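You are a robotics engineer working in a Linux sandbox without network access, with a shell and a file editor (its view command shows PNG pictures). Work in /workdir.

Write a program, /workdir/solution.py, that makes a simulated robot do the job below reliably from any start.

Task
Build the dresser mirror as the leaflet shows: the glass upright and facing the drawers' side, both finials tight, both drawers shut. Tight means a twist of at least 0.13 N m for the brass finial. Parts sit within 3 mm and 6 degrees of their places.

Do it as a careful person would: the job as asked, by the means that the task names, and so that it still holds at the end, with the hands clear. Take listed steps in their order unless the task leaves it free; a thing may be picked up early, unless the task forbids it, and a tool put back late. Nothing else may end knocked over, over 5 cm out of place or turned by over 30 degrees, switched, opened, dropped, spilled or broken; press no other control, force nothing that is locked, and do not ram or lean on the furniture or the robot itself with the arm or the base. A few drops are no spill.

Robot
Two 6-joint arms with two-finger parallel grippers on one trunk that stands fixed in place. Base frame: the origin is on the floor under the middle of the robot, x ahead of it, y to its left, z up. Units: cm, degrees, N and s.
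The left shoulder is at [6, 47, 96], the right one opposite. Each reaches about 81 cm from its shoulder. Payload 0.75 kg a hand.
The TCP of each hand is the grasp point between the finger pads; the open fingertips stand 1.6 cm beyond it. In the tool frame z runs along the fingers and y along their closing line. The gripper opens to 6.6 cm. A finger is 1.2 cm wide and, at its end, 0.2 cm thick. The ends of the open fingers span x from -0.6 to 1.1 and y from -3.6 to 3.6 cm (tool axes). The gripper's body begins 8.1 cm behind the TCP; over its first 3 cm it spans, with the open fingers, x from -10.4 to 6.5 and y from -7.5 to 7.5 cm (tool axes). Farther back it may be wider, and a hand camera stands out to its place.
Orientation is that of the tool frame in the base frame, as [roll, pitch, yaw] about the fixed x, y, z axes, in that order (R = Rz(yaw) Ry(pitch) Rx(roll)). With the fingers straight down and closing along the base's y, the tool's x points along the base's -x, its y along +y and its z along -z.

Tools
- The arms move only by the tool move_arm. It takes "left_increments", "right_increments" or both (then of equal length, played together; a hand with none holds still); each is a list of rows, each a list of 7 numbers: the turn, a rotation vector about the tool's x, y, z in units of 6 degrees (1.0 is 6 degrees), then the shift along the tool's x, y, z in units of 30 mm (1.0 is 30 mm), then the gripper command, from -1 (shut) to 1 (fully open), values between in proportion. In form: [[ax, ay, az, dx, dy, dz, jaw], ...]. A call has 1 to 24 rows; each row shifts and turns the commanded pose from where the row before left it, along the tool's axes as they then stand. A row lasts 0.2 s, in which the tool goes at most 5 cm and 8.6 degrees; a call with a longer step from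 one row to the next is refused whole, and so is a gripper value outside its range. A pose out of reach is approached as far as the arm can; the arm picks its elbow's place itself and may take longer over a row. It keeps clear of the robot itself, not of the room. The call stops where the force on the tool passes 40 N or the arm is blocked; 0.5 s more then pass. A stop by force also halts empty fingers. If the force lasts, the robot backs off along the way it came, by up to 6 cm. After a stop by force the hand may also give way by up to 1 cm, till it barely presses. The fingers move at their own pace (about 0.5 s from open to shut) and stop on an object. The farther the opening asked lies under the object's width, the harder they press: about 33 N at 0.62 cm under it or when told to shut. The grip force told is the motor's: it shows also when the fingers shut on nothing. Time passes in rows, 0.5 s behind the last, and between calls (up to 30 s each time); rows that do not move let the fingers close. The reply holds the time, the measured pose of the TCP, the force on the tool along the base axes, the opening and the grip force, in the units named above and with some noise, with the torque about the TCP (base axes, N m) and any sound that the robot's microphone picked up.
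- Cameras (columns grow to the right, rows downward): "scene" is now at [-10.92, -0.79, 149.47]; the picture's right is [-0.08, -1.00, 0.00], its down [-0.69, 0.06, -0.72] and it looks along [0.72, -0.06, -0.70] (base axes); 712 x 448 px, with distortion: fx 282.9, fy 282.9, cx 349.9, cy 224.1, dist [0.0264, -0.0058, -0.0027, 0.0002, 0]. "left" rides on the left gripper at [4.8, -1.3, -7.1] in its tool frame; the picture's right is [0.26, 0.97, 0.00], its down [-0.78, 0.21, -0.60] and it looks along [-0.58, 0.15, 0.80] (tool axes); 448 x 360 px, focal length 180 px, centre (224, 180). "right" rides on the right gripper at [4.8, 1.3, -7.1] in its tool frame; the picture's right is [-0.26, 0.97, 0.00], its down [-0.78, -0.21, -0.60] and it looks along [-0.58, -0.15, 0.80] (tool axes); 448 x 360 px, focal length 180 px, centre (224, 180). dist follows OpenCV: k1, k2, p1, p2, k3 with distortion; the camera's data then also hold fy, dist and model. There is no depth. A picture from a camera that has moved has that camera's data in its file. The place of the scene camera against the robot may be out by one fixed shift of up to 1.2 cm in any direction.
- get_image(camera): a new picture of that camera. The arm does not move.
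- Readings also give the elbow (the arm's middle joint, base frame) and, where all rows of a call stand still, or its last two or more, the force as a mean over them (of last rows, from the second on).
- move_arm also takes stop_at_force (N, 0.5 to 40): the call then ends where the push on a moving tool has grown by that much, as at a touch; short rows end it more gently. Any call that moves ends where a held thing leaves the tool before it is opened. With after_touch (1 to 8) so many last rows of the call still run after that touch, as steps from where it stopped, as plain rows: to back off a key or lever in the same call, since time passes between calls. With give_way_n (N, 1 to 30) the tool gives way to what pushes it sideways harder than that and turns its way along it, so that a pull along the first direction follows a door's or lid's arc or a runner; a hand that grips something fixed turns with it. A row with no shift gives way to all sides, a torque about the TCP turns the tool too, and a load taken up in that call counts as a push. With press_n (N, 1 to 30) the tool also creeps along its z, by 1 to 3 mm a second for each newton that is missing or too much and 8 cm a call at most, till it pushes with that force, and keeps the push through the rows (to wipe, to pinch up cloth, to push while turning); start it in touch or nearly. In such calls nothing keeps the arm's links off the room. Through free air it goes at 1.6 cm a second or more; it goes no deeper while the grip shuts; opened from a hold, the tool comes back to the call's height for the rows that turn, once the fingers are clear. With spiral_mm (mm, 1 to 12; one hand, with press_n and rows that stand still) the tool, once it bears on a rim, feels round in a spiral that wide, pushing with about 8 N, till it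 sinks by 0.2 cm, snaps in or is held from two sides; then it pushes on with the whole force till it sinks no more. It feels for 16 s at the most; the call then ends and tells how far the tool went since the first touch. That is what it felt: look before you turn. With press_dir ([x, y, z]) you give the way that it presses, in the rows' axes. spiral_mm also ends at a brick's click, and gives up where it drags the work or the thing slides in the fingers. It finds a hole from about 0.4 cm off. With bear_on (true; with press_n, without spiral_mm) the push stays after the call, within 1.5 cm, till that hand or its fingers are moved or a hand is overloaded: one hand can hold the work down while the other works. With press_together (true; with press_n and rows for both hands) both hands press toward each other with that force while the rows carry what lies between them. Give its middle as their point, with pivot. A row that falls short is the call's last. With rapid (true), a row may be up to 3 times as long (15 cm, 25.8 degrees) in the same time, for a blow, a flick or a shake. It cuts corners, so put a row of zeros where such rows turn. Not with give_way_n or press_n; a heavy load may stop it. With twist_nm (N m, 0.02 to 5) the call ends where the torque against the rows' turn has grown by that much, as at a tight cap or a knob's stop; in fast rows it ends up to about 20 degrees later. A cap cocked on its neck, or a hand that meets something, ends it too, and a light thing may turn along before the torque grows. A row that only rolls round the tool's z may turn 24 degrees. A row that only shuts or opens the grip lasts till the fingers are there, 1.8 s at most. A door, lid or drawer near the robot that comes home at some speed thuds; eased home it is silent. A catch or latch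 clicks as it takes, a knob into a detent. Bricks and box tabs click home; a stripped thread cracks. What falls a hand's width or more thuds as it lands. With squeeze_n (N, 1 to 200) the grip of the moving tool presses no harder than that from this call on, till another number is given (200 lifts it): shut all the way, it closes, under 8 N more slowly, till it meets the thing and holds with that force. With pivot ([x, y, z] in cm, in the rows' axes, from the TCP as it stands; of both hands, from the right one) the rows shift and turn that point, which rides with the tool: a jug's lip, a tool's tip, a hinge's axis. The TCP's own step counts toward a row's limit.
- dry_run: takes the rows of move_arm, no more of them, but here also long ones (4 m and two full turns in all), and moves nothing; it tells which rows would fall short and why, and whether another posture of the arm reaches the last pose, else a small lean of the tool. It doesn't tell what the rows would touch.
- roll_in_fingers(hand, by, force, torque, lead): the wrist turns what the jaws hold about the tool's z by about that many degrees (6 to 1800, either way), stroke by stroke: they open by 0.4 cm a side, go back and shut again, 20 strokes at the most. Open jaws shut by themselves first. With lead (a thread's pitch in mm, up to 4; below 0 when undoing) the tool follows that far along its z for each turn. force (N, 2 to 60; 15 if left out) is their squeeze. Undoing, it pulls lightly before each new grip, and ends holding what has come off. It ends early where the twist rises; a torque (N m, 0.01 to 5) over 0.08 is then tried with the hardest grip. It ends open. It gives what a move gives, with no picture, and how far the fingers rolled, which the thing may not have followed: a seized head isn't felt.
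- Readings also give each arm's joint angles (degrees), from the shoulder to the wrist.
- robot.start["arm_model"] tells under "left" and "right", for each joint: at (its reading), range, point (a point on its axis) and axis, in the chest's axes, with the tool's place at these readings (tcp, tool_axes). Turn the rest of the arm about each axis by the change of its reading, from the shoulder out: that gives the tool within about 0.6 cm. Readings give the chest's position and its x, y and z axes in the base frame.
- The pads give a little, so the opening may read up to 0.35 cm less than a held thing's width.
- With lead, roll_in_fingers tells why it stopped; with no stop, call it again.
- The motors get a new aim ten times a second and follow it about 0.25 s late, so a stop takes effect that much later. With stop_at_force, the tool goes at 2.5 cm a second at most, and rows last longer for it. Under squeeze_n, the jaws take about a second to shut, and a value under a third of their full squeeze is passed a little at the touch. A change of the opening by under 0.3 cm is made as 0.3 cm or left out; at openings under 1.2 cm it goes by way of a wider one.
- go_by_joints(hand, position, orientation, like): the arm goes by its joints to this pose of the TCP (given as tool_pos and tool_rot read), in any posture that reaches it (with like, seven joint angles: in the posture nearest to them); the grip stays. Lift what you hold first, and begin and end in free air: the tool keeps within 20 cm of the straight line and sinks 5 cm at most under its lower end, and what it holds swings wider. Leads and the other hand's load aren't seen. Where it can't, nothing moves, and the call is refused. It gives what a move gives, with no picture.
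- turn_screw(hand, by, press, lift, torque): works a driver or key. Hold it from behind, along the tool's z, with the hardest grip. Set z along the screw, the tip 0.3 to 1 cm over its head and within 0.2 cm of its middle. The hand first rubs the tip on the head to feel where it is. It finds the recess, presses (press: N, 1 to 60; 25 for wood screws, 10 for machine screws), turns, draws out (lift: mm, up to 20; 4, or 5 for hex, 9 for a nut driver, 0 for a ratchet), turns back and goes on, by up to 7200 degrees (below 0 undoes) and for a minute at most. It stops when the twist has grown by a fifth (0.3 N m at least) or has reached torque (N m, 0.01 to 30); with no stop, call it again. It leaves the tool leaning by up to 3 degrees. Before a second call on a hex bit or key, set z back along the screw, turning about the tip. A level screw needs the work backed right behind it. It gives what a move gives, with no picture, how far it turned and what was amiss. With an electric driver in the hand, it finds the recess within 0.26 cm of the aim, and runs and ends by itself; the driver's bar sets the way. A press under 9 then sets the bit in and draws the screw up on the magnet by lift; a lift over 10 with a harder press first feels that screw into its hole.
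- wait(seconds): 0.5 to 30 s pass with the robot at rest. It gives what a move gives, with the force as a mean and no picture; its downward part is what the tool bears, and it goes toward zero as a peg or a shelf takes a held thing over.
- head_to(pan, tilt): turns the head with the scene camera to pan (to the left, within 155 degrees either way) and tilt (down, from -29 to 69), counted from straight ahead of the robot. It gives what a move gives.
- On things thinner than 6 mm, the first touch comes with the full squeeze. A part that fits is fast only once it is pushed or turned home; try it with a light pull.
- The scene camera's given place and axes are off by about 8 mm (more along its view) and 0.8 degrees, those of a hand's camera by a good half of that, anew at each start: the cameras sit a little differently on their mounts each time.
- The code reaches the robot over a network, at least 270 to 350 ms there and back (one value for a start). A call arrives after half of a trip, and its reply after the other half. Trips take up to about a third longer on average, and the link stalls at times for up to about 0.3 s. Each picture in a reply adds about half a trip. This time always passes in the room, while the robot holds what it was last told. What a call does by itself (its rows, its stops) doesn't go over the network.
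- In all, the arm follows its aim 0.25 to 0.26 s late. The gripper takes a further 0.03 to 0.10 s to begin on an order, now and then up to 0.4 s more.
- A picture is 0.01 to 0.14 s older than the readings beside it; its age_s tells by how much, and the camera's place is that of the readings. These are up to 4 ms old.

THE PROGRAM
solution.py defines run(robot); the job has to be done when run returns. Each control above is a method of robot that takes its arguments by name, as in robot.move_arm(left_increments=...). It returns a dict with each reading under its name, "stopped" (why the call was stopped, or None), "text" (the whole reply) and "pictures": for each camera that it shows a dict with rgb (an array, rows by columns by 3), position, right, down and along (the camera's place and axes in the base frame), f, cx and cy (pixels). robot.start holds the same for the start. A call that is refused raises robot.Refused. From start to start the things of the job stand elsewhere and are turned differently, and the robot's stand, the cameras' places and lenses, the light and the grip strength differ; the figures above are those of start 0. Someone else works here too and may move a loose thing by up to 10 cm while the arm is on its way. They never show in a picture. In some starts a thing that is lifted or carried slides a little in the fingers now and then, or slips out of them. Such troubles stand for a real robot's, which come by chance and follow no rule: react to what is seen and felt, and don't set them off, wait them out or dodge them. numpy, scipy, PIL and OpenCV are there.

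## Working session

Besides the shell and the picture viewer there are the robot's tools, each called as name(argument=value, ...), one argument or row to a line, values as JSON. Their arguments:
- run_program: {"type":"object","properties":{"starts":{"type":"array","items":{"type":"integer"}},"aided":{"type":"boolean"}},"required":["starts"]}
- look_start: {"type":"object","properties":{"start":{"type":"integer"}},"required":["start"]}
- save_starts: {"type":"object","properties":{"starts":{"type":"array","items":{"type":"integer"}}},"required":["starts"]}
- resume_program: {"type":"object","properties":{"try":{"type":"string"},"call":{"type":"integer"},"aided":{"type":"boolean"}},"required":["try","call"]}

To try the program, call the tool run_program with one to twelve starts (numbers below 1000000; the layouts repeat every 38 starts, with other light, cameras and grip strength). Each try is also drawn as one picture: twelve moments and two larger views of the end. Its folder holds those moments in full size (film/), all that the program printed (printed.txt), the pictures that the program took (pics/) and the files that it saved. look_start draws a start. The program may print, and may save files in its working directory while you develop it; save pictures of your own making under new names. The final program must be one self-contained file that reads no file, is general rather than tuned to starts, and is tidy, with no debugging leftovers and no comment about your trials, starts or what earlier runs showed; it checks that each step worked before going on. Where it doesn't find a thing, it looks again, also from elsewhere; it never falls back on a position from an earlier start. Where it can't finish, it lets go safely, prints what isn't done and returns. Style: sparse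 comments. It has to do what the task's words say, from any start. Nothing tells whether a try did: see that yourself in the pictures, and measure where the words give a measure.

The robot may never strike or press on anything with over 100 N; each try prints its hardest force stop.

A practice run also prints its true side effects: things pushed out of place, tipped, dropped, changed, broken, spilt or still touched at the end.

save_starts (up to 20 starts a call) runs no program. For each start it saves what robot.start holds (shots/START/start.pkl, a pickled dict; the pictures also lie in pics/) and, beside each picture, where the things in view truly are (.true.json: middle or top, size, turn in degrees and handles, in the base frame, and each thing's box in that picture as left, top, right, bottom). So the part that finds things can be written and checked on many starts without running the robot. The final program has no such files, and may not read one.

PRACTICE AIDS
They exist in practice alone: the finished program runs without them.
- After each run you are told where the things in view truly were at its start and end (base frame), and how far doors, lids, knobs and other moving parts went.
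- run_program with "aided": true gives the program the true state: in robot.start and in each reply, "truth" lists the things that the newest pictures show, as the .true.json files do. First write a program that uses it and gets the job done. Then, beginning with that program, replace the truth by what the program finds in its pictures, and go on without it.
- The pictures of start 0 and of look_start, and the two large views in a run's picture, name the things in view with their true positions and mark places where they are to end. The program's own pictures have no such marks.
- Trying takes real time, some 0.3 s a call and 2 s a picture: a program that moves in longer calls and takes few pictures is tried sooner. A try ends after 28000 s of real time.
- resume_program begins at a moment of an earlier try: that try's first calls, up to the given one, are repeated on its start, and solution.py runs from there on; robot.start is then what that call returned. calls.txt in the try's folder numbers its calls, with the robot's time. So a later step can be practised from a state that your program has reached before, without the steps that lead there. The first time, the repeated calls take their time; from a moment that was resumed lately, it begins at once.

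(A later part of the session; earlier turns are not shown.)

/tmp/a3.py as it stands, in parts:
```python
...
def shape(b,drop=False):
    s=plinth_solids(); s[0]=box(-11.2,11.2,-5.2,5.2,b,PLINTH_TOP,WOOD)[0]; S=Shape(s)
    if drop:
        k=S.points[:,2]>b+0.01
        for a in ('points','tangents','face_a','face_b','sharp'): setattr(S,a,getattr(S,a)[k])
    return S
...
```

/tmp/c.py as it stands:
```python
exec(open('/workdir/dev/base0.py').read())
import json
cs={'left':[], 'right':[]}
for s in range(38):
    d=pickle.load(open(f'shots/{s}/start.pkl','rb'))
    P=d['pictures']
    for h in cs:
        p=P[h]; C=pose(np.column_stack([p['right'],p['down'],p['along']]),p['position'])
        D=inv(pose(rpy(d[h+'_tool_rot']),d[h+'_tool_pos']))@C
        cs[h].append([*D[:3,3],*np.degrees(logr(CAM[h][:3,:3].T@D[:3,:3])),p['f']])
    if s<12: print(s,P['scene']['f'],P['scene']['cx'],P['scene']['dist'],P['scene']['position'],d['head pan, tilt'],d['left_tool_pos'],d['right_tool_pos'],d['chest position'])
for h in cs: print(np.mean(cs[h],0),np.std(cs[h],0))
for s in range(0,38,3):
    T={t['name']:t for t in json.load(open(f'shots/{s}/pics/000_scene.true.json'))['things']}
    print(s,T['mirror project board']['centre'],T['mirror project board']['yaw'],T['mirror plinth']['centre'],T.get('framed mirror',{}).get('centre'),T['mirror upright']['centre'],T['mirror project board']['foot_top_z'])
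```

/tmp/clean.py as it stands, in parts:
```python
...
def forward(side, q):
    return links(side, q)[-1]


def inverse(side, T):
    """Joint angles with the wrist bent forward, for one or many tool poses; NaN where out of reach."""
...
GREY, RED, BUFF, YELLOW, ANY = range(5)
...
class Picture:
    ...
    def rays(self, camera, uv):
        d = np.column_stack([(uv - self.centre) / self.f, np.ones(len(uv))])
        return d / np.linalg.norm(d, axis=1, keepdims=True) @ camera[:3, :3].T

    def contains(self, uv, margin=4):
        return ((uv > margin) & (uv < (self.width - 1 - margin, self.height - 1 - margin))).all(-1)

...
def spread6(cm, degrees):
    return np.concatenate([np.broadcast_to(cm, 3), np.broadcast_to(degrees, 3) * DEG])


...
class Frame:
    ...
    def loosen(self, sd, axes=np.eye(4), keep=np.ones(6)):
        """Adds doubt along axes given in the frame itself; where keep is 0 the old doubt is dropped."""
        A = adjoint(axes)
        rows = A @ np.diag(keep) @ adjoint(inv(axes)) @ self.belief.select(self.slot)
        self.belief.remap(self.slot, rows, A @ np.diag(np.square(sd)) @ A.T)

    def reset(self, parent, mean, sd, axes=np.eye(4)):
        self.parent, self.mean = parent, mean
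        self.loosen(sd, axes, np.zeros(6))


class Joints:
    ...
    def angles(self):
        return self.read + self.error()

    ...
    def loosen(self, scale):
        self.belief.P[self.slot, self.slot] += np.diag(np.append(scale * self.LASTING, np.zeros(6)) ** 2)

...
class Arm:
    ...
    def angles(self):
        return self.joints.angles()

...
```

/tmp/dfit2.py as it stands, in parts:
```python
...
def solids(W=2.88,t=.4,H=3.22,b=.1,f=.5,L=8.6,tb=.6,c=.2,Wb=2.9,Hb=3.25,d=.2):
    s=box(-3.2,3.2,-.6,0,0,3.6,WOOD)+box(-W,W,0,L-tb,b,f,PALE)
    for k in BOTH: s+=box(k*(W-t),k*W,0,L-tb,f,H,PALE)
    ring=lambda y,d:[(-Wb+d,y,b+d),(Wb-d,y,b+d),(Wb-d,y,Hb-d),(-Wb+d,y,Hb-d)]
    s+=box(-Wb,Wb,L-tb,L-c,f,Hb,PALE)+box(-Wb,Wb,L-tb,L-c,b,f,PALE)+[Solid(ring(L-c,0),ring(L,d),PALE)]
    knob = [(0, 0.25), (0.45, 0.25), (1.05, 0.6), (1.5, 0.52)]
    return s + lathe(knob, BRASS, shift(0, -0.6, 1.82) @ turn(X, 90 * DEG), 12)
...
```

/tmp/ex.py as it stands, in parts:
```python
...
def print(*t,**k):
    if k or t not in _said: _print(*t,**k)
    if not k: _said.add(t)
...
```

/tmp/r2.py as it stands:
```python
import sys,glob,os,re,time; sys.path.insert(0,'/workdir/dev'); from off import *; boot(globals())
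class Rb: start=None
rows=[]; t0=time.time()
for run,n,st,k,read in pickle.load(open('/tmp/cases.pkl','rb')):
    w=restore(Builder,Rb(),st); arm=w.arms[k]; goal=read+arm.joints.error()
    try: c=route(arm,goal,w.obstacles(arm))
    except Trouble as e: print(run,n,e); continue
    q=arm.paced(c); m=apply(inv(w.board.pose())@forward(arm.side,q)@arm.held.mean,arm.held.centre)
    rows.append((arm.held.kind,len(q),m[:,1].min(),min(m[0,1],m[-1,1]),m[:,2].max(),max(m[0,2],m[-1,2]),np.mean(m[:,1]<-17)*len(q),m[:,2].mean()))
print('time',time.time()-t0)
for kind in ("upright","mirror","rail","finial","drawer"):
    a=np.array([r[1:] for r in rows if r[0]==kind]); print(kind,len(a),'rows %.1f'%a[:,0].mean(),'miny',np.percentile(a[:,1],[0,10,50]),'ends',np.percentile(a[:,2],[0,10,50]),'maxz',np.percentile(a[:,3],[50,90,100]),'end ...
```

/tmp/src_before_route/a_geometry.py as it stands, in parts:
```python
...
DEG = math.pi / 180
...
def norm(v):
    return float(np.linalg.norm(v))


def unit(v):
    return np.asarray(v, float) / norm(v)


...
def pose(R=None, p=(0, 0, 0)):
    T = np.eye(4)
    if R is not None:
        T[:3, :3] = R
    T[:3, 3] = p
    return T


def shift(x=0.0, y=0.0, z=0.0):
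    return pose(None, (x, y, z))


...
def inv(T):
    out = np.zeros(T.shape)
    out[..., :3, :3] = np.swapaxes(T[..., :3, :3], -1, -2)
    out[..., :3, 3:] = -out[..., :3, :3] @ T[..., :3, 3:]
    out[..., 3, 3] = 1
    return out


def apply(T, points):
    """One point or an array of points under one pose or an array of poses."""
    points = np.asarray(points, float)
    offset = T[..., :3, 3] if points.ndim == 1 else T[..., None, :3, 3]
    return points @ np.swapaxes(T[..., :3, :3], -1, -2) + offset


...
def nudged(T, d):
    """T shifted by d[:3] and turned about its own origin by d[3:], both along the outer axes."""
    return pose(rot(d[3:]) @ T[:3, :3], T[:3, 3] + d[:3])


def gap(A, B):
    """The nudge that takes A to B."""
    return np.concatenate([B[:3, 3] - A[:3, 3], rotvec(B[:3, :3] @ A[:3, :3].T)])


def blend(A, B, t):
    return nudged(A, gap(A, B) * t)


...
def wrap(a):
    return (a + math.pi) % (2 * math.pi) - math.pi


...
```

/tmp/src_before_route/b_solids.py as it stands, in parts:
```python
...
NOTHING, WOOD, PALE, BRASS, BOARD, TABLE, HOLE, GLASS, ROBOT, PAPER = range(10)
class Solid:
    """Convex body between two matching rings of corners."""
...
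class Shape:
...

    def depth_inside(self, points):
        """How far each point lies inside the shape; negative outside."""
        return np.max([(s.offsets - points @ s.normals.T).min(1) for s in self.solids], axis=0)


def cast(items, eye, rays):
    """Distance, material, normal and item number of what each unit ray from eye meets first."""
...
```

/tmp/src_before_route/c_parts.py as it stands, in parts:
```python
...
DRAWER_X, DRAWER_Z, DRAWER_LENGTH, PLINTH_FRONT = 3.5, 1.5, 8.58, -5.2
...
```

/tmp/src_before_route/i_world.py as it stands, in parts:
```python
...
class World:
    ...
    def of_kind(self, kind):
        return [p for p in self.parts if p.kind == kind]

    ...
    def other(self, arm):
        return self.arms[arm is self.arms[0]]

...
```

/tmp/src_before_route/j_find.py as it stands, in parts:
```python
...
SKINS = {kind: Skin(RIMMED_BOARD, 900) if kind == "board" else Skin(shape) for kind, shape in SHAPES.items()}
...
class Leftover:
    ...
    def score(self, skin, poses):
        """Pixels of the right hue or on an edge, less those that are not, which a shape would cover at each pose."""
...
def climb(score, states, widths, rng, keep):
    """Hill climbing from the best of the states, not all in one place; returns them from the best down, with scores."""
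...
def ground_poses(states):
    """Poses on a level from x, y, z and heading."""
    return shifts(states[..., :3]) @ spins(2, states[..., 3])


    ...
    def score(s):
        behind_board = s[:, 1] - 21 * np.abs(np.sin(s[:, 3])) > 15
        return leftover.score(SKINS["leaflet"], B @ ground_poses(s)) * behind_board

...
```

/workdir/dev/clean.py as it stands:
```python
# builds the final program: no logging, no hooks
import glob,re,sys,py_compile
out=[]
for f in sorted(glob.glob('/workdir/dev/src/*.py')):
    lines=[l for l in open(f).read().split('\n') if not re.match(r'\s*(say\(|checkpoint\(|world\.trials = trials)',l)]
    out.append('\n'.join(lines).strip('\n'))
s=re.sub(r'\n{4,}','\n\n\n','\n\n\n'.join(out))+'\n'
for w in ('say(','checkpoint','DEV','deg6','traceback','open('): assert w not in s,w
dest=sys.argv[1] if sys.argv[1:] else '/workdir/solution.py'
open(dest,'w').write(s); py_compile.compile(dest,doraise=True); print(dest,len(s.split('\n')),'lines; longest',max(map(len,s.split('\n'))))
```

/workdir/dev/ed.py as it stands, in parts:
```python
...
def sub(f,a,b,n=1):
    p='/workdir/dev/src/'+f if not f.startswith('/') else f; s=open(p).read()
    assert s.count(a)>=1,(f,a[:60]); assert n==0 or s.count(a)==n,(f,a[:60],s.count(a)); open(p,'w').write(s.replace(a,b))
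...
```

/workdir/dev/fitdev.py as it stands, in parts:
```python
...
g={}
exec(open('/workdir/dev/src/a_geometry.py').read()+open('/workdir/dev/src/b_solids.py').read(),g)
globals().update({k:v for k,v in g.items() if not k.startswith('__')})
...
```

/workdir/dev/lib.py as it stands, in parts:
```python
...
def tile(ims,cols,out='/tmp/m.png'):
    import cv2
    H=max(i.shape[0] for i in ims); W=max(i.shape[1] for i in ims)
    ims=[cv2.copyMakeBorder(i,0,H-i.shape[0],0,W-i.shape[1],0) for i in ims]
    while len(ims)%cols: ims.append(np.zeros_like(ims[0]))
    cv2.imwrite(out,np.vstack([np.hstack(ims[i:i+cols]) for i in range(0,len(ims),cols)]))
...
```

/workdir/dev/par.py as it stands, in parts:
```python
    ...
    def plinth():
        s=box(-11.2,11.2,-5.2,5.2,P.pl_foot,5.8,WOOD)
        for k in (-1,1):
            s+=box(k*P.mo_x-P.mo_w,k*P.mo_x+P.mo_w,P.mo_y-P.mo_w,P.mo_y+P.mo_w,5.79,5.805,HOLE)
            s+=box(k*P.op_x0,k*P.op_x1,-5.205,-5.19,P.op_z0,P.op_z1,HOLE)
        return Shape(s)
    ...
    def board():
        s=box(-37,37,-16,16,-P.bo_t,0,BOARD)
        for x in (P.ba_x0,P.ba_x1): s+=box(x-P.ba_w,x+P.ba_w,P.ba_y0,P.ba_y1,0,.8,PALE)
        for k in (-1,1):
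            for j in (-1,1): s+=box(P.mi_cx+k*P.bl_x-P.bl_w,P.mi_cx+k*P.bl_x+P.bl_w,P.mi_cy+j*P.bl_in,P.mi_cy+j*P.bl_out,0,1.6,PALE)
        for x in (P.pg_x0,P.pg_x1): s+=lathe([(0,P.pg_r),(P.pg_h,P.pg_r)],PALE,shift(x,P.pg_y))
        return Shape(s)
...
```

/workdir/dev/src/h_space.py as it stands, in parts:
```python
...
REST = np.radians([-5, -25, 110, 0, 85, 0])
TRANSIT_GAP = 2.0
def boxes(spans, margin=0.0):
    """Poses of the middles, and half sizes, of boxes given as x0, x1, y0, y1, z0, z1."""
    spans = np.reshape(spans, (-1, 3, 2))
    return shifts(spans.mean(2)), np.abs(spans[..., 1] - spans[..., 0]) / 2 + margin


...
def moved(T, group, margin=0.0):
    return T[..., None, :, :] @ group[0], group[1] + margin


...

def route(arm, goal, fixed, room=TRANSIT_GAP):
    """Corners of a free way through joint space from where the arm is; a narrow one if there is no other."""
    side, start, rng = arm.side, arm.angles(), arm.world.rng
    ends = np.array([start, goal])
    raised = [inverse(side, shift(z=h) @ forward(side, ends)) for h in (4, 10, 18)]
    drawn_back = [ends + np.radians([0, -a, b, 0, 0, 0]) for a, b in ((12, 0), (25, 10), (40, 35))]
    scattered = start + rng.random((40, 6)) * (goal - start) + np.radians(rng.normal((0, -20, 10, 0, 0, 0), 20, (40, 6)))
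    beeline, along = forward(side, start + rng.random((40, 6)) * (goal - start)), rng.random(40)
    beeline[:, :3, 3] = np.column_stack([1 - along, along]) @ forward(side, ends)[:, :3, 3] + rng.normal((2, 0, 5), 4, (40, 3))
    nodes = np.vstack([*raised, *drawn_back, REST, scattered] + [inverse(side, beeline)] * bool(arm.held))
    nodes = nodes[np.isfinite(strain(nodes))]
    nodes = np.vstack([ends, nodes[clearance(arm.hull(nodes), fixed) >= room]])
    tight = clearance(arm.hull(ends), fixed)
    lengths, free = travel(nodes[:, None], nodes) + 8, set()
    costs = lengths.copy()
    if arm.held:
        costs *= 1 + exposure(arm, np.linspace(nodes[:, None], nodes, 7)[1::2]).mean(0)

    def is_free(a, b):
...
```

```bash
cd /workdir/dev; python3 clean.py /tmp/c.py; python3 - <<'E'
import ast,re,collections
s=open('/tmp/c.py').read(); t=ast.parse(s)
cnt=collections.Counter(re.findall(r'[A-Za-z_]\w*',s))
print([w for w,c in cnt.items() if c==1 and any((isinstance(n,(ast.FunctionDef,ast.ClassDef)) and n.name==w) or (isinstance(n,ast.Name) and n.id==w and isinstance(n.ctx,ast.Store)) or (isinstance(n,ast.arg) and n.arg==w) or (isinstance(n,ast.Attribute) and n.attr==w and isinstance(n.ctx,ast.Store)) for n in ast.walk(t))])
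for i,l in enumerate(s.split('\n'),1):
    if len(l)>120: print(i,len(l),l)
E
grep -n "blend\|angle_between" src/*.py hooks.py /tmp/t3.py t3.py | head
```

```text
/tmp/c.py 2627 lines; longest 141
['blend', 'angle_between', 'depth_inside', 'run']
282 124     solids.append(Solid(*[[(d - half, y, low + d), (half - d, y, low + d), (half - d, y, high - d), (d - half, y, high - d)]
986 121     scattered = start + rng.random((40, 6)) * (goal - start) + np.radians(rng.normal((0, -20, 10, 0, 0, 0), 20, (40, 6)))
988 127     beeline[:, :3, 3] = np.column_stack([1 - along, along]) @ forward(side, ends)[:, :3, 3] + rng.normal((2, 0, 5), 4, (40, 3))
1194 126             part.loosen(scale * spread6((0.3, 0.3, 0.01), (0.05, 0.05, 10 / norm(part.shape.high - part.centre))), level_axes)
1326 121             seen = self.picture.contains(uv, 0) & (depth > 1) & (np.linalg.norm(points, axis=2) < self.depth[pixels] + 1)
1346 132         inside = cast([(part.shape, part.pose())], eye, self.picture.rays(self.camera, uv))[0] < self.depth[pixels].clip(0, 999) + 1
1373 121     best = climb(lambda s: leftover.score(SKINS["board"], ground_poses(s)), states, (2, 3, 0, 0.06), world.rng, 12)[0][0]
1595 121                         *[grasps_about((x, y, z), Y, width, cost, depth, 1.8, range(-50, 51, 10)) for x in (-0.9, 0, 0.9)
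1924 123         part.reset(arm.joints, shift(*grasp.pinch) @ inv(at_pinch), spread6((0.15, 0.06, 0.15), (1.5, 2.5, 1.2)), at_pinch)
2066 121     return (np.maximum(reach, 51.5) + (wrap(states[..., 3]) / (12 * DEG)) ** 2 + 0.3 * np.maximum(overhang + 0.5, 0) ** 2
2079 123     """A way of the plinth's states to goal, the loose parts that lie in it, and an arm and grasp for its first stretch."""
2112 121             merit = count - 3 * np.where(np.isfinite(worst), worst, 0).max(1) - 3 * (grasps.cost + world.plinth.failures)
2113 141             a, g = np.unravel_index(np.where(count >= count.max() - 3 * (first + count.max() < len(way)), merit, -1e9).argmax(), merit.shape)
2172 121             keep_off = [(poses[:, 0], np.tile(halves + 1, (len(way), 1))), moved(final, boxes([-15, 15, -22, 13, 0, 5]))]
2222 124         planned, real = np.moveaxis([(apply(P @ u.seat, top), apply(u.pose(), top)) for u in self.of_kind("upright")], 1, 0)
2417 121         """One turn of the wrist with a finial, or a short slow one to try it; returns whether it withstood the twist."""
src/a_geometry.py:87:def blend(A, B, t):
src/a_geometry.py:91:def angle_between(a, b):
```

```bash
cd /workdir/dev; python3 - <<'E'
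import sys; sys.path.insert(0,'/workdir/dev')
from ed import *
sub('a_geometry.py','''def blend(A, B, t):
    return nudged(A, gap(A, B) * t)


def angle_between(a, b):
    return math.acos(np.clip(np.dot(unit(a), unit(b)), -1, 1))


''','')
sub('b_solids.py','''    def depth_inside(self, points):
        """How far each point lies inside the shape; negative outside."""
        return np.max([(s.offsets - points @ s.normals.T).min(1) for s in self.solids], axis=0)

''','')
sub('c_parts.py','''    solids.append(Solid(*[[(d - half, y, low + d), (half - d, y, low + d), (half - d, y, high - d), (d - half, y, high - d)]
                          for y, d in ((back, 0), (DRAWER_LENGTH, 0.15))], PALE))
''','''    bevel = [[(d - half, y, low + d), (half - d, y, low + d), (half - d, y, high - d), (d - half, y, high - d)]
             for y, d in ((back, 0), (DRAWER_LENGTH, 0.15))]
    solids.append(Solid(*bevel, PALE))
''')
between('h_space.py','def route(arm','    nodes = nodes[np.isfinite','''def waypoints(arm, ends):
    """Postures through which a way between two others might lead."""
    side, rng, tools = arm.side, arm.world.rng, forward(arm.side, ends)
    raised = [inverse(side, shift(z=h) @ tools) for h in (4, 10, 18)]
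    drawn_back = [ends + np.radians([0, -a, b, 0, 0, 0]) for a, b in ((12, 0), (25, 10), (40, 35))]
    between = ends[0] + rng.random((40, 6)) * (ends[1] - ends[0])
    nodes = [*raised, *drawn_back, REST, between + np.radians(rng.normal((0, -20, 10, 0, 0, 0), 20, (40, 6)))]
    if arm.held:
        beeline = forward(side, between)
        beeline[:, :3, 3] = np.linspace(*tools[:, :3, 3], 40) + rng.normal((2, 0, 5), 4, (40, 3))
        nodes.append(inverse(side, beeline))
    return np.vstack(nodes)


def route(arm, goal, fixed, room=TRANSIT_GAP):
    """Corners of a free way through joint space from where the arm is; a narrow one if there is no other."""
    ends = np.array([arm.angles(), goal])
    nodes = waypoints(arm, ends)
''')
sub('i_world.py','''            part.loosen(scale * spread6((0.3, 0.3, 0.01), (0.05, 0.05, 10 / norm(part.shape.high - part.centre))), level_axes)
''','''            swivel = 10 / norm(part.shape.high - part.centre)
            part.loosen(scale * spread6((0.3, 0.3, 0.01), (0.05, 0.05, swivel)), level_axes)
''')
sub('j_find.py','''            seen = self.picture.contains(uv, 0) & (depth > 1) & (np.linalg.norm(points, axis=2) < self.depth[pixels] + 1)
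            return pixels, seen * f / depth
''','''            in_front = np.linalg.norm(points, axis=2) < self.depth[pixels] + 1
            return pixels, (self.picture.contains(uv, 0) & (depth > 1) & in_front) * f / depth
''')
sub('j_find.py','''        inside = cast([(part.shape, part.pose())], eye, self.picture.rays(self.camera, uv))[0] < self.depth[pixels].clip(0, 999) + 1
        yellow = self.gain[YELLOW][pixels] > 0
''','''        depth = cast([(part.shape, part.pose())], eye, self.picture.rays(self.camera, uv))[0]
        inside, yellow = depth < self.depth[pixels].clip(0, 999) + 1, self.gain[YELLOW][pixels] > 0
''')
sub('j_find.py','''    best = climb(lambda s: leftover.score(SKINS["board"], ground_poses(s)), states, (2, 3, 0, 0.06), world.rng, 12)[0][0]
    board.reset(None, ground_poses(best),''','''    states, _ = climb(lambda s: leftover.score(SKINS["board"], ground_poses(s)), states, (2, 3, 0, 0.06), world.rng, 12)
    board.reset(None, ground_poses(states[0]),''')
sub('k_grasp.py','''range(-50, 51, 10)) for x in (-0.9, 0, 0.9)
''','''range(-50, 51, 10))
                          for x in (-0.9, 0, 0.9)
''')
sub('m_skills.py','''        part.reset(arm.joints, shift(*grasp.pinch) @ inv(at_pinch), spread6((0.15, 0.06, 0.15), (1.5, 2.5, 1.2)), at_pinch)
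''','''        doubt = spread6((0.15, 0.06, 0.15), (1.5, 2.5, 1.2))
        part.reset(arm.joints, shift(*grasp.pinch) @ inv(at_pinch), doubt, at_pinch)
''')
sub('n_plinth.py','''    return (np.maximum(reach, 51.5) + (wrap(states[..., 3]) / (12 * DEG)) ** 2 + 0.3 * np.maximum(overhang + 0.5, 0) ** 2
            + 0.8 *''','''    return (np.maximum(reach, 51.5) + (wrap(states[..., 3]) / (12 * DEG)) ** 2
            + 0.3 * np.maximum(overhang + 0.5, 0) ** 2 + 0.8 *''')
sub('n_plinth.py','''"""A way of the plinth's states to goal, the loose parts that lie in it, and an arm and grasp for its first stretch."""''','''"""A way of the plinth's states to goal, the loose parts that lie in it, and each stretch's arm, grasp and poses."""''')
sub('n_plinth.py','''            merit = count - 3 * np.where(np.isfinite(worst), worst, 0).max(1) - 3 * (grasps.cost + world.plinth.failures)
            a, g = np.unravel_index(np.where(count >= count.max() - 3 * (first + count.max() < len(way)), merit, -1e9).argmax(), merit.shape)
''','''            merit = count - 3 * (np.where(np.isfinite(worst), worst, 0).max(1) + grasps.cost + world.plinth.failures)
            far_enough = count >= count.max() - 3 * (first + count.max() < len(way))
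            a, g = np.unravel_index(np.where(far_enough, merit, -1e9).argmax(), merit.shape)
''')
sub('p_build.py','''            keep_off = [(poses[:, 0], np.tile(halves + 1, (len(way), 1))), moved(final, boxes([-15, 15, -22, 13, 0, 5]))]
''','''            keep_off = [(poses[:, 0], np.tile(halves + 1, (len(way), 1))),
                        moved(final, boxes([-15, 15, -22, 13, 0, 5]))]
''')
sub('p_build.py','''        planned, real = np.moveaxis([(apply(P @ u.seat, top), apply(u.pose(), top)) for u in self.of_kind("upright")], 1, 0)
''','''        planned = np.array([apply(P @ u.seat, top) for u in self.of_kind("upright")])
        real = np.array([apply(u.pose(), top) for u in self.of_kind("upright")])
''')
sub('p_build.py','''"""One turn of the wrist with a finial, or a short slow one to try it; returns whether it withstood the twist."""''','''"""One turn of the wrist with a finial, or a short one to try it; returns whether it withstood the twist."""''')
E
sed -n 82,140p src/h_space.py; cat ed.py; python3 clean.py /tmp/c.py; awk 'length>120' /tmp/c.py
cat >> lib.py <<'E'
def angle_between(a, b): return float(np.arccos(np.clip(np.dot(a,b)/np.linalg.norm(a)/np.linalg.norm(b),-1,1)))
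E
```

```text
def exposure(arm, q):
    """Grows as the held part is carried high or near the table's edge, where a slip would lose it."""
    middle = apply(inv(arm.world.board.pose()) @ forward(arm.side, q) @ arm.held.mean, arm.held.centre)
    return np.maximum(middle[..., 2] - 8, 0) / 10 + np.maximum(TABLE_SPAN[2] + 9 - middle[..., 1], 0) / 4


def waypoints(arm, ends):
    """Postures through which a way between two others might lead."""
    side, rng, tools = arm.side, arm.world.rng, forward(arm.side, ends)
    raised = [inverse(side, shift(z=h) @ tools) for h in (4, 10, 18)]
    drawn_back = [ends + np.radians([0, -a, b, 0, 0, 0]) for a, b in ((12, 0), (25, 10), (40, 35))]
    between = ends[0] + rng.random((40, 6)) * (ends[1] - ends[0])
    nodes = [*raised, *drawn_back, REST, between + np.radians(rng.normal((0, -20, 10, 0, 0, 0), 20, (40, 6)))]
    if arm.held:
        beeline = forward(side, between)
        beeline[:, :3, 3] = np.linspace(*tools[:, :3, 3], 40) + rng.normal((2, 0, 5), 4, (40, 3))
        nodes.append(inverse(side, beeline))
    return np.vstack(nodes)


def route(arm, goal, fixed, room=TRANSIT_GAP):
    """Corners of a free way through joint space from where the arm is; a narrow one if there is no other."""
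    ends = np.array([arm.angles(), goal])
    nodes = waypoints(arm, ends)
    nodes = nodes[np.isfinite(strain(nodes))]
    nodes = np.vstack([ends, nodes[clearance(arm.hull(nodes), fixed) >= room]])
    tight = clearance(arm.hull(ends), fixed)
    lengths, free = travel(nodes[:, None], nodes) + 8, set()
    costs = lengths.copy()
    if arm.held:
        costs *= 1 + exposure(arm, np.linspace(nodes[:, None], nodes, 7)[1::2]).mean(0)

    def is_free(a, b):
        q = np.linspace(nodes[a], nodes[b], math.ceil(lengths[a, b] / 1.5))
        needed = np.minimum((tight - 0.25 + 0.12 * travel(q[:, None], ends)).min(1), room)
        return (clearance(arm.hull(q), fixed) >= needed).all()

    while True:
        toward_goal = csgraph.dijkstra(costs, indices=1, return_predecessors=True)[1]
        if toward_goal[0] < 0 and room > 0.7:
            return route(arm, goal, fixed, 0.65 * room)
        if toward_goal[0] < 0:
            raise Trouble(f"the {arm.name} arm has no free way")
        way = [0]
        while way[-1] != 1:
            way.append(toward_goal[way[-1]])
        for a, b in zip(way, way[1:]):
            if (a, b) not in free and not is_free(a, b):
                costs[a, b] = costs[b, a] = np.inf
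                break
            free.add((a, b))
        else:
            return nodes[way]


def viewpoint(arm, points, distance, fixed, slope=65, unlike=(), along=None):
    """Joint angles from which the arm's camera sees the points.
import re
def sub(f,a,b,n=1):
    p='/workdir/dev/src/'+f if not f.startswith('/') else f; s=open(p).read()
    assert s.count(a)>=1,(f,a[:60]); assert n==0 or s.count(a)==n,(f,a[:60],s.count(a)); open(p,'w').write(s.replace(a,b))
def between(f,a,b,new):
    p='/workdir/dev/src/'+f; s=open(p).read(); i=s.index(a); j=s.index(b,i) if b else len(s); open(p,'w').write(s[:i]+new+s[j:])
/tmp/c.py 2630 lines; longest 120
```

```bash
cd /workdir/dev; (OMP_NUM_THREADS=1 python3 /tmp/r2.py &  OMP_NUM_THREADS=1 timeout 200 python3 /tmp/t6.py 3 8 21; wait); python3 clean.py; grep -n '#' ../solution.py | grep -v -- '-----'
```

```text
import 1.6382949352264404 {'plinth': 56, 'upright': 266, 'mirror': 460, 'rail': 142, 'drawer': 137, 'finial': 322}
3 9 OK finial L 11 5.9 t0.7 > | SLIDE l | SLIDE r | up L 93 6.6 t0.6 > | up R 92 1.3 t1.3 | up L 140 1.4 t1.2 | mirror R 348 1.8 t1.8 | rail R 3 0.0 t0.0 | finial R 10 0.6 t0.6 lean0 | finial L 11 0.6 t0.6 lean0 | drawer R 0 1.0 t0.7 | drawer L 0 1.8 t1.0 6s
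8 9 OK drawer R 0 5.3 t0.7 > | finial R 10 5.9 t0.7 > | SLIDE l | up L 93 6.6 t0.6 > | up R 92 1.3 t1.3 | up L 140 1.4 t1.2 | mirror R 193 1.2 t1.2 | rail R 3 0.0 t0.0 | finial R 11 0.6 t0.6 lean0 | finial R 10 1.9 t0.6 lean0 | drawer R 0 1.0 t0.7 | drawer L 90 8.7 t3.2 > | drawer L 0 1.5 t0.7 10s
21 9 OK drawer L 5 5.3 t0.7 > | finial R 4 4.9 t0.9 > | SLIDE r | up L 94 6.6 t0.6 > | up R 92 1.3 t1.3 | up L 92 8.9 t0.6 > | up L 207 3.6 t3.3 | mirror R 167 0.0 t0.0 | rail R 4 0.0 t0.0 | finial R 10 0.6 t0.6 lean0 | finial R 3 0.0 t0.0 lean0 | drawer L 29 1.0 t0.7 | drawer L 0 1.9 t0.8 15s
time 64.42639350891113
upright 71 rows 19.5 miny [-13.43 -11.77  -9.06] ends [-12.53 -11.13  -8.43] maxz [19.31 32.06 37.58] endz [18.75 19.85] rows past -17: 0.0 meanz 15.4
mirror 15 rows 17.8 miny [-18.75 -15.57 -13.49] ends [-13.49 -12.72  -9.65] maxz [34.3  39.69 40.29] endz [23.06 23.27] rows past -17: 0.1 meanz 24.0
rail 28 rows 19.8 miny [-10.19  -8.49  -4.41] ends [-10.19  -8.    -4.11] maxz [24.04 31.58 38.21] endz [17.42 28.5 ] rows past -17: 0.0 meanz 14.8
finial 49 rows 24.0 miny [-17.43 -14.93 -10.66] ends [-15.42 -14.51 -10.2 ] maxz [31.25 40.61 46.37] endz [27.78 28.24] rows past -17: 0.1 meanz 14.8
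drawer 48 rows 31.0 miny [-28.88 -24.09 -16.23] ends [-24.15 -22.83 -15.84] maxz [14.91 39.18 47.15] endz [5.84 7.1 ] rows past -17: 4.7 meanz 11.4
/workdir/solution.py 2630 lines; longest 120
700:            # The edges of one part share their errors, in pose and in thickness, so many points add little.
1057:# How a fitted part can move: its play, the height about which it turns, and the way in which it is free.
1164:            # Whatever the colour cast, all that lies on the board or round it is redder.
1306:        # Highlights on the brass are white.
1445:        # The drawers have the table's colour, and the frame has the plinth's.
1549:# tool: the hand's pose on the held part; pick: its pose while the fingers shut; pinch: a point of the tool
1603:# The edges of the open fingers on a drawer's front, astride its knob.
1653:        # A finger is under its base, so it is let go at a slant from which it tips upright.
1891:            # A finger that stands on the mortise's rim is rubbed across until it drops in.
1908:            # Taken lengthwise, a finial turns or slides between the pads, so it is only laid down nearer.
1917:        # The pads square the part up and centre it between them.
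2134:# Offsets from the seat along the plinth's axes: where a part is first looked at, lined up, and let go.
2140:# The points of a part that have to meet their counterparts.
2145:# entry: how far from its seat a part first meets the others; beyond: how far the hand aims past the seat
2150:# Stops of a corner's way in: how far toward the opening's corner, how deep, and by how many degrees tilted.
2153:# Distance and slope from which the other hand watches.
2207:        # The plinth trails the hand, so the hand goes on by what is missing.
2256:        # The holding hand's own camera tells least across its closing line.
2311:        # A tenon jams on the rim when a steep hand pushes it away from the arm.
2344:                # What is centred in its opening and only binds there gets a deeper push.
```

run_program(
  starts=[100,101,102,103,104,105,106,107,108,109,110,111],
  aided=false,
)

```text
start 100: the program ran to its end; ended at 1377 s after 569 calls; force stops 0; side effects: none; picture: runs/039_start100/film.png
truly, at the start (base frame, cm): mirror plinth middle [49.5, 0.5, 77.8], turned -90.0 degrees; mirror upright middle [34.2, 25.1, 76.8], turned -45.0 degrees; trinket drawer middle [56.0, 26.5, 76.7], turned -116.0 degrees; mirror upright middle [40.2, 25.0, 76.8], turned -45.0 degrees; trinket drawer middle [39.3, -11.1, 76.7], turned 178.0 degrees; framed mirror middle [55.8, -24.6, 82.0], turned -90.0 degrees; crest rail middle [46.8, -24.5, 76.7], turned -90.0 degrees; brass finial middle [31.8, -7.9, 76.1], turned -102.0 degrees; brass finial middle [40.9, -24.1, 76.1], turned 34.0 degrees; mirror project board middle [44.5, 0.5, 75.2], turned -90.0 degrees
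truly, at the end (base frame, cm): mirror plinth middle [38.1, 0.2, 77.8], turned -89.0 degrees; mirror upright middle [39.5, -8.5, 89.1], turned 89.0 degrees; trinket drawer middle [36.1, 3.7, 78.1], turned -89.0 degrees; mirror upright middle [39.1, 9.1, 89.1], turned -92.0 degrees; trinket drawer middle [36.2, -3.3, 78.1], turned -89.0 degrees; framed mirror middle [39.3, 0.3, 89.4], turned -88.0 degrees; crest rail middle [39.2, 0.3, 99.0], turned -89.0 degrees; brass finial middle [39.5, -8.6, 100.2], turned -101.0 degrees; brass finial middle [39.1, 9.1, 100.2], turned -170.0 degrees
Trying again: the drawer is not where it was.
Trying again: the right arm was stopped in row 6 (right hand): the held thing left the tool.
Trying again: the right arm was stopped in row 7 (right hand): the held thing left the tool.
The dresser mirror is built.

start 101: the program ran to its end; ended at 1398 s after 578 calls; force stops 0; side effects: none; picture: runs/039_start101/film.png
truly, at the start (base frame, cm): mirror plinth middle [50.9, 7.1, 77.8], turned 7.0 degrees; mirror upright middle [37.2, 39.1, 76.8], turned -75.0 degrees; trinket drawer middle [55.2, 40.7, 76.7], turned -92.0 degrees; mirror upright middle [43.2, 39.2, 76.8], turned -75.0 degrees; trinket drawer middle [39.7, -4.9, 76.7], turned 83.0 degrees; framed mirror middle [60.1, -10.0, 82.0], turned -89.0 degrees; crest rail middle [33.6, 13.7, 76.7], turned 99.0 degrees; brass finial middle [34.5, -15.1, 76.1], turned 76.0 degrees; mirror project board middle [48.2, 14.8, 75.2], turned -89.0 degrees
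truly, at the end (base frame, cm): mirror plinth middle [40.7, 0.8, 77.8], turned -86.0 degrees; mirror upright middle [42.5, -7.9, 89.1], turned 92.0 degrees; trinket drawer middle [39.0, -2.9, 78.1], turned -86.0 degrees; mirror upright middle [41.3, 9.6, 89.1], turned -89.0 degrees; trinket drawer middle [38.5, 4.2, 78.1], turned -86.0 degrees; framed mirror middle [41.9, 0.8, 89.4], turned -86.0 degrees; crest rail middle [41.8, 0.8, 99.0], turned -86.0 degrees; brass finial middle [41.3, 9.6, 100.2], turned 21.0 degrees; brass finial middle [42.5, -7.9, 100.2], turned 55.0 degrees
Trying again: the plinth is not where it was.
Trying again: the finial is not where it was.
Trying again: the right arm was stopped in row 5 (right hand): the held thing left the tool.
The dresser mirror is built.

start 102: the program ran to its end; ended at 1444 s after 602 calls; force stops 0; side effects: none; picture: runs/039_start102/film.png
truly, at the start (base frame, cm): mirror plinth middle [56.5, 14.8, 77.8], turned 88.0 degrees; mirror upright middle [42.0, 31.5, 76.8], turned -53.0 degrees; trinket drawer middle [63.9, 30.9, 76.7], turned -90.0 degrees; mirror upright middle [48.0, 31.4, 76.8], turned -53.0 degrees; trinket drawer middle [39.6, -13.8, 76.7], turned 87.0 degrees; framed mirror middle [63.6, -18.2, 82.0], turned -90.0 degrees; crest rail middle [54.6, -18.1, 76.7], turned -90.0 degrees; brass finial middle [43.1, -4.6, 76.1], turned -129.0 degrees; brass finial middle [36.7, -2.4, 76.1], turned -59.0 degrees; mirror project board middle [52.3, 6.9, 75.2], turned -90.0 degrees
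truly, at the end (base frame, cm): mirror plinth middle [40.6, 1.1, 77.8], turned -91.0 degrees; mirror upright middle [42.1, 9.9, 89.1], turned -94.0 degrees; trinket drawer middle [38.8, 4.6, 78.1], turned -91.0 degrees; mirror upright middle [41.6, -7.7, 89.1], turned 87.0 degrees; trinket drawer middle [38.6, -2.4, 78.1], turned -91.0 degrees; framed mirror middle [41.9, 1.0, 89.4], turned -91.0 degrees; crest rail middle [41.8, 1.1, 99.0], turned -91.0 degrees; brass finial middle [41.6, -7.7, 100.2], turned -103.0 degrees; brass finial middle [42.1, 9.9, 100.2], turned 55.0 degrees
Trying again: the mirror does not go all the way down.
The dresser mirror is built.

start 103: the program ran to its end; ended at 1205 s after 504 calls; force stops 0; side effects: none; picture: runs/039_start103/film.png
truly, at the start (base frame, cm): mirror plinth middle [52.7, -3.1, 77.8], turned -90.0 degrees; mirror upright middle [37.1, 21.3, 76.8], turned -58.0 degrees; trinket drawer middle [55.8, 20.3, 76.7], turned 75.0 degrees; mirror upright middle [43.1, 21.3, 76.8], turned -58.0 degrees; trinket drawer middle [35.7, -4.1, 76.7], turned 155.0 degrees; framed mirror middle [59.3, -28.1, 82.0], turned -90.0 degrees; crest rail middle [46.9, -27.4, 76.7], turned -29.0 degrees; brass finial middle [32.2, -15.0, 76.1], turned -41.0 degrees; brass finial middle [32.8, -26.9, 76.1], turned -13.0 degrees; mirror project board middle [47.7, -3.1, 75.2], turned -90.0 degrees
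truly, at the end (base frame, cm): mirror plinth middle [38.0, -2.0, 77.8], turned -91.0 degrees; mirror upright middle [39.2, 6.8, 89.1], turned -93.0 degrees; trinket drawer middle [36.0, 1.5, 78.1], turned -91.0 degrees; mirror upright middle [39.1, -10.8, 89.1], turned 88.0 degrees; trinket drawer middle [36.0, -5.5, 78.1], turned -91.0 degrees; framed mirror middle [39.2, -2.0, 89.4], turned -90.0 degrees; crest rail middle [39.1, -1.9, 99.0], turned 90.0 degrees; brass finial middle [39.2, 6.8, 100.2], turned -130.0 degrees; brass finial middle [39.1, -10.8, 100.2], turned -103.0 degrees
The dresser mirror is built.

start 104: the program ran to its end; ended at 1448 s after 574 calls; force stops 0; side effects: none; picture: runs/039_start104/film.png
truly, at the start (base frame, cm): mirror plinth middle [52.0, 10.0, 77.8], turned -90.0 degrees; mirror upright middle [36.5, 34.4, 76.8], turned -45.0 degrees; trinket drawer middle [59.2, 28.1, 76.7], turned -3.0 degrees; mirror upright middle [42.5, 34.4, 76.8], turned -45.0 degrees; trinket drawer middle [31.0, -10.5, 76.7], turned 177.0 degrees; framed mirror middle [58.5, -15.0, 82.0], turned -90.0 degrees; crest rail middle [49.5, -15.0, 76.7], turned -90.0 degrees; brass finial middle [38.3, -3.9, 76.1], turned 57.0 degrees; brass finial middle [44.2, -5.2, 76.1], turned 127.0 degrees; mirror project board middle [47.0, 10.0, 75.2], turned -90.0 degrees
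truly, at the end (base frame, cm): mirror plinth middle [38.0, 1.3, 77.8], turned -89.0 degrees; mirror upright middle [39.0, 10.1, 89.1], turned -91.0 degrees; trinket drawer middle [36.1, -2.3, 78.1], turned -89.0 degrees; mirror upright middle [39.4, -7.5, 89.1], turned 90.0 degrees; trinket drawer middle [36.0, 4.8, 78.1], turned -89.0 degrees; framed mirror middle [39.2, 1.3, 89.4], turned -88.0 degrees; crest rail middle [39.1, 1.2, 99.0], turned 91.0 degrees; brass finial middle [39.4, -7.5, 100.2], turned 147.0 degrees; brass finial middle [39.0, 10.1, 100.2], turned -169.0 degrees
Trying again: the finial does not screw down.
Trying again: the drawer does not come up well in the fingers.
The dresser mirror is built.

start 105: the program ran to its end; ended at 1417 s after 583 calls; force stops 0; side effects: none; picture: runs/039_start105/film.png
truly, at the start (base frame, cm): mirror plinth middle [52.6, 9.0, 77.8], turned -169.0 degrees; mirror upright middle [36.5, 29.4, 76.8], turned -46.0 degrees; trinket drawer middle [53.3, 31.2, 76.7], turned -150.0 degrees; mirror upright middle [42.5, 29.4, 76.8], turned -46.0 degrees; trinket drawer middle [31.2, -18.0, 76.7], turned 15.0 degrees; framed mirror middle [58.5, -20.0, 82.0], turned -90.0 degrees; crest rail middle [50.0, -28.6, 76.7], turned 86.0 degrees; brass finial middle [34.3, 2.4, 76.1], turned 27.0 degrees; brass finial middle [37.6, -6.2, 76.1], turned 86.0 degrees; mirror project board middle [47.0, 5.0, 75.2], turned -90.0 degrees
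truly, at the end (base frame, cm): mirror plinth middle [39.5, 0.2, 77.8], turned -90.0 degrees; mirror upright middle [40.6, 9.0, 89.1], turned -92.0 degrees; trinket drawer middle [37.6, -3.3, 78.1], turned -90.0 degrees; mirror upright middle [40.8, -8.6, 89.1], turned 89.0 degrees; trinket drawer middle [37.5, 3.7, 78.1], turned -90.0 degrees; framed mirror middle [40.7, 0.1, 89.4], turned -89.0 degrees; crest rail middle [40.6, 0.2, 99.0], turned -89.0 degrees; brass finial middle [40.6, 9.0, 100.2], turned -145.0 degrees; brass finial middle [40.8, -8.6, 100.2], turned -127.0 degrees
Trying again: the left arm was stopped in row 6 (left hand): the held thing left the tool.
The dresser mirror is built.

start 106: the program ran to its end; ended at 1257 s after 522 calls; force stops 0; side effects: none; picture: runs/039_start106/film.png
truly, at the start (base frame, cm): mirror plinth middle [44.8, 13.9, 77.8], turned -177.0 degrees; mirror upright middle [32.5, 35.3, 76.8], turned -65.0 degrees; trinket drawer middle [49.6, 32.0, 76.7], turned -130.0 degrees; mirror upright middle [38.5, 35.2, 76.8], turned -65.0 degrees; trinket drawer middle [32.7, 0.3, 76.7], turned -80.0 degrees; framed mirror middle [54.0, -14.4, 82.0], turned -91.0 degrees; crest rail middle [47.7, -23.0, 76.7], turned -89.0 degrees; brass finial middle [30.2, -17.9, 76.1], turned -79.0 degrees; brass finial middle [40.8, -7.8, 76.1], turned 173.0 degrees; mirror project board middle [42.8, 10.7, 75.2], turned -91.0 degrees
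truly, at the end (base frame, cm): mirror plinth middle [37.8, 1.0, 77.8], turned -92.0 degrees; mirror upright middle [38.7, -7.8, 89.1], turned 87.0 degrees; trinket drawer middle [35.8, -2.4, 78.1], turned -92.0 degrees; mirror upright middle [39.3, 9.7, 89.1], turned -94.0 degrees; trinket drawer middle [36.0, 4.6, 78.1], turned -92.0 degrees; framed mirror middle [39.0, 1.0, 89.4], turned -92.0 degrees; crest rail middle [39.0, 1.0, 99.0], turned -91.0 degrees; brass finial middle [38.7, -7.8, 100.2], turned -108.0 degrees; brass finial middle [39.3, 9.7, 100.2], turned 164.0 degrees
Trying again: the plinth is not where it was.
The dresser mirror is built.

start 107: the program ran to its end; ended at 1557 s after 637 calls; force stops 0; side effects: none; picture: runs/039_start107/film.png
truly, at the start (base frame, cm): mirror plinth middle [50.3, 21.9, 77.8], turned -92.0 degrees; mirror upright middle [36.0, 40.2, 76.8], turned -46.0 degrees; trinket drawer middle [66.3, 15.8, 76.3], turned 129.0 degrees; mirror upright middle [42.0, 40.0, 76.8], turned -46.0 degrees; trinket drawer middle [36.4, 4.1, 76.7], turned 90.0 degrees; framed mirror middle [56.5, -9.9, 82.0], turned -92.0 degrees; crest rail middle [39.8, -4.8, 76.7], turned 8.0 degrees; brass finial middle [33.8, -16.7, 76.1], turned 113.0 degrees; brass finial middle [51.0, 0.8, 76.1], turned 3.0 degrees; mirror project board middle [45.8, 15.5, 75.2], turned -92.0 degrees
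truly, at the end (base frame, cm): mirror plinth middle [38.6, 1.6, 77.8], turned -89.0 degrees; mirror upright middle [39.7, 10.4, 89.2], turned -91.0 degrees; trinket drawer middle [36.7, -2.0, 78.1], turned -89.0 degrees; mirror upright middle [39.9, -7.1, 89.1], turned 90.0 degrees; trinket drawer middle [36.6, 5.0, 78.1], turned -89.0 degrees; framed mirror middle [39.8, 1.6, 89.4], turned -89.0 degrees; crest rail middle [39.7, 1.6, 99.0], turned 91.0 degrees; brass finial middle [39.9, -7.1, 100.2], turned -105.0 degrees; brass finial middle [39.7, 10.4, 100.2], turned 41.0 degrees
Trying again: the left arm was stopped in row 6 (left hand): the held thing left the tool.
The dresser mirror is built.

start 108: the program ran to its end; ended at 1321 s after 559 calls; force stops 0; side effects: none; picture: runs/039_start108/film.png
truly, at the start (base frame, cm): mirror plinth middle [56.7, 6.0, 77.8], turned -89.0 degrees; mirror upright middle [40.8, 30.3, 76.8], turned -54.0 degrees; trinket drawer middle [63.4, 28.4, 76.7], turned -150.0 degrees; mirror upright middle [46.8, 30.3, 76.8], turned -54.0 degrees; trinket drawer middle [37.5, 7.8, 76.7], turned 8.0 degrees; framed mirror middle [63.6, -18.9, 82.0], turned -89.0 degrees; crest rail middle [43.3, -13.0, 76.7], turned 30.0 degrees; brass finial middle [40.2, -22.4, 76.1], turned -15.0 degrees; brass finial middle [45.6, -22.1, 76.1], turned 166.0 degrees; mirror project board middle [51.7, 6.0, 75.2], turned -89.0 degrees
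truly, at the end (base frame, cm): mirror plinth middle [41.2, 1.0, 77.8], turned -86.0 degrees; mirror upright middle [41.8, 9.8, 89.2], turned -88.0 degrees; trinket drawer middle [39.5, -2.7, 78.1], turned -86.0 degrees; mirror upright middle [43.1, -7.7, 89.1], turned 93.0 degrees; trinket drawer middle [39.1, 4.4, 78.1], turned -86.0 degrees; framed mirror middle [42.5, 1.0, 89.4], turned -86.0 degrees; crest rail middle [42.3, 1.0, 99.0], turned 94.0 degrees; brass finial middle [43.1, -7.7, 100.2], turned -98.0 degrees; brass finial middle [41.8, 9.8, 100.2], turned 165.0 degrees
The dresser mirror is built.

start 109: the program ran to its end; ended at 1294 s after 534 calls; force stops 0; side effects: none; picture: runs/039_start109/film.png
truly, at the start (base frame, cm): mirror plinth middle [51.1, 11.2, 77.8], turned -89.0 degrees; mirror upright middle [35.2, 35.5, 76.8], turned -43.0 degrees; trinket drawer middle [58.0, 30.5, 76.7], turned -133.0 degrees; mirror upright middle [41.2, 35.5, 76.8], turned -43.0 degrees; trinket drawer middle [33.9, 7.3, 76.7], turned -8.0 degrees; framed mirror middle [57.9, -13.7, 82.0], turned -89.0 degrees; crest rail middle [48.9, -13.8, 76.7], turned -89.0 degrees; brass finial middle [41.2, -17.8, 76.1], turned 124.0 degrees; brass finial middle [41.8, 1.7, 76.1], turned -30.0 degrees; mirror project board middle [46.1, 11.2, 75.2], turned -89.0 degrees
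truly, at the end (base frame, cm): mirror plinth middle [38.5, -0.4, 77.8], turned -91.0 degrees; mirror upright middle [39.9, 8.4, 89.1], turned -93.0 degrees; trinket drawer middle [36.5, -3.8, 78.1], turned -91.0 degrees; mirror upright middle [39.5, -9.2, 89.1], turned 86.0 degrees; trinket drawer middle [36.6, 3.1, 78.1], turned -91.0 degrees; framed mirror middle [39.7, -0.5, 89.4], turned -91.0 degrees; crest rail middle [39.7, -0.3, 99.0], turned 90.0 degrees; brass finial middle [39.5, -9.2, 100.2], turned -123.0 degrees; brass finial middle [39.9, 8.4, 100.2], turned 68.0 degrees
The dresser mirror is built.

start 110: the program ran to its end; ended at 2504 s after 971 calls; force stops 0; side effects: none; picture: runs/039_start110/film.png
truly, at the start (base frame, cm): mirror plinth middle [52.0, 15.0, 77.8], turned -90.0 degrees; mirror upright middle [36.5, 39.4, 76.8], turned -57.0 degrees; trinket drawer middle [66.4, 20.1, 76.3], turned 119.0 degrees; mirror upright middle [42.5, 39.4, 76.8], turned -57.0 degrees; trinket drawer middle [31.1, 15.3, 76.7], turned 166.0 degrees; framed mirror middle [58.5, -10.0, 82.0], turned -90.0 degrees; crest rail middle [49.5, -10.0, 76.7], turned -90.0 degrees; brass finial middle [34.3, 6.3, 76.1], turned -8.0 degrees; brass finial middle [31.3, -14.8, 76.1], turned 42.0 degrees; mirror project board middle [47.0, 15.0, 75.2], turned -90.0 degrees
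truly, at the end (base frame, cm): mirror plinth middle [38.5, 1.5, 77.8], turned -88.0 degrees; mirror upright middle [39.4, 10.3, 89.1], turned -90.0 degrees; trinket drawer middle [66.4, 20.1, 76.3], turned 119.0 degrees; mirror upright middle [39.9, -7.3, 89.1], turned 91.0 degrees; trinket drawer middle [39.8, 60.7, 75.8], turned -94.0 degrees; framed mirror middle [39.7, 1.4, 89.4], turned -88.0 degrees; crest rail middle [39.8, 1.6, 99.0], turned -88.0 degrees; brass finial middle [39.4, 10.3, 100.2], turned 52.0 degrees
Trying again: the finial is not in sight.
Trying again: the finial is not in sight.
Trying again: the finial is not in sight.
Trying again: the finial is not in sight.
Trying again: the finial is not in sight.
Trying again: the finial is not in sight.
Trying again: the finial is not in sight.
Trying again: the finial is not in sight.
Trying again: the finial is not in sight.
Trying again: the finial is not in sight.
Trying again: the finial is not in sight.
Trying again: the finial is not in sight.
Trying again: the finial is not in sight.
Trying again: the finial is not in sight.
Trying again: the finial is not in sight.
Trying again: the finial is not in sight.
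Trying again: the finial is not in sight.
Trying again: the finial is not in sight.
Trying again: the finial is not in sight.
Not done: drawer, drawer, finial

start 111: the program ran to its end; ended at 1407 s after 556 calls; force stops 0; side effects: none; picture: runs/039_start111/film.png
truly, at the start (base frame, cm): mirror plinth middle [47.0, -5.0, 77.8], turned -90.0 degrees; mirror upright middle [31.5, 19.4, 76.8], turned -46.0 degrees; trinket drawer middle [48.8, 13.8, 76.7], turned -94.0 degrees; mirror upright middle [37.5, 19.4, 76.8], turned -46.0 degrees; trinket drawer middle [29.8, -1.5, 76.7], turned -16.0 degrees; framed mirror middle [53.5, -30.0, 82.0], turned -90.0 degrees; crest rail middle [49.5, -38.0, 76.7], turned -93.0 degrees; brass finial middle [39.4, -21.0, 76.1], turned -138.0 degrees; brass finial middle [27.4, -12.7, 76.1], turned -52.0 degrees; mirror project board middle [42.0, -5.0, 75.2], turned -90.0 degrees
truly, at the end (base frame, cm): mirror plinth middle [39.0, -3.2, 77.8], turned -86.0 degrees; mirror upright middle [39.6, 5.7, 89.1], turned -88.0 degrees; trinket drawer middle [37.3, -6.8, 78.1], turned -86.0 degrees; mirror upright middle [40.9, -11.8, 89.1], turned 92.0 degrees; trinket drawer middle [36.8, 0.2, 78.1], turned -86.0 degrees; framed mirror middle [40.3, -3.1, 89.4], turned -86.0 degrees; crest rail middle [40.2, -3.0, 99.0], turned 94.0 degrees; brass finial middle [40.9, -11.8, 100.2], turned -112.0 degrees; brass finial middle [39.6, 5.7, 100.2], turned 159.0 degrees
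The dresser mirror is built.
```

```bash
cd /workdir/runs/039_start110; ls | head; ls pics | wc -l; ls pics | head -30; cat printed.txt | head -5; sed -n 1,30p calls.txt | cut -c1-200
```

```text
calls.txt
film
film.png
pics
printed.txt
solution.py
958
000_left.json
000_left.png
000_right.json
000_right.png
000_scene.json
000_scene.png
008_scene.json
008_scene.png
011_left.json
011_left.png
012_left.json
012_left.png
015_right.json
015_right.png
016_right.json
016_right.png
019_scene.json
019_scene.png
020_left.json
020_left.png
021_right.json
021_right.png
025_left.json
025_left.png
028_left.json
028_left.png
034_left.json
034_left.png
037_left.json
037_left.png
Trying again: the finial is not in sight.
Trying again: the finial is not in sight.
Trying again: the finial is not in sight.
Trying again: the finial is not in sight.
Trying again: the finial is not in sight.
1 0.9 s go_by_joints
2 4.4 s move_arm
3 5.5 s go_by_joints
4 9.4 s move_arm
5 11.0 s head_to
6 11.4 s get_image
7 19.0 s move_arm
8 19.4 s get_image
9 20.0 s get_image
10 24.3 s move_arm
11 24.7 s get_image
12 25.4 s get_image
13 27.5 s move_arm
14 29.2 s move_arm
15 29.6 s get_image
16 30.2 s get_image
17 30.8 s get_image
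18 55.1 s move_arm
19 58.1 s move_arm
20 58.6 s get_image
21 63.1 s move_arm
22 63.4 s get_image
23 66.2 s move_arm
24 67.7 s move_arm
25 68.9 s go_by_joints
26 71.0 s move_arm
27 71.4 s get_image
28 77.6 s move_arm
29 78.0 s get_image
30 82.4 s move_arm
```

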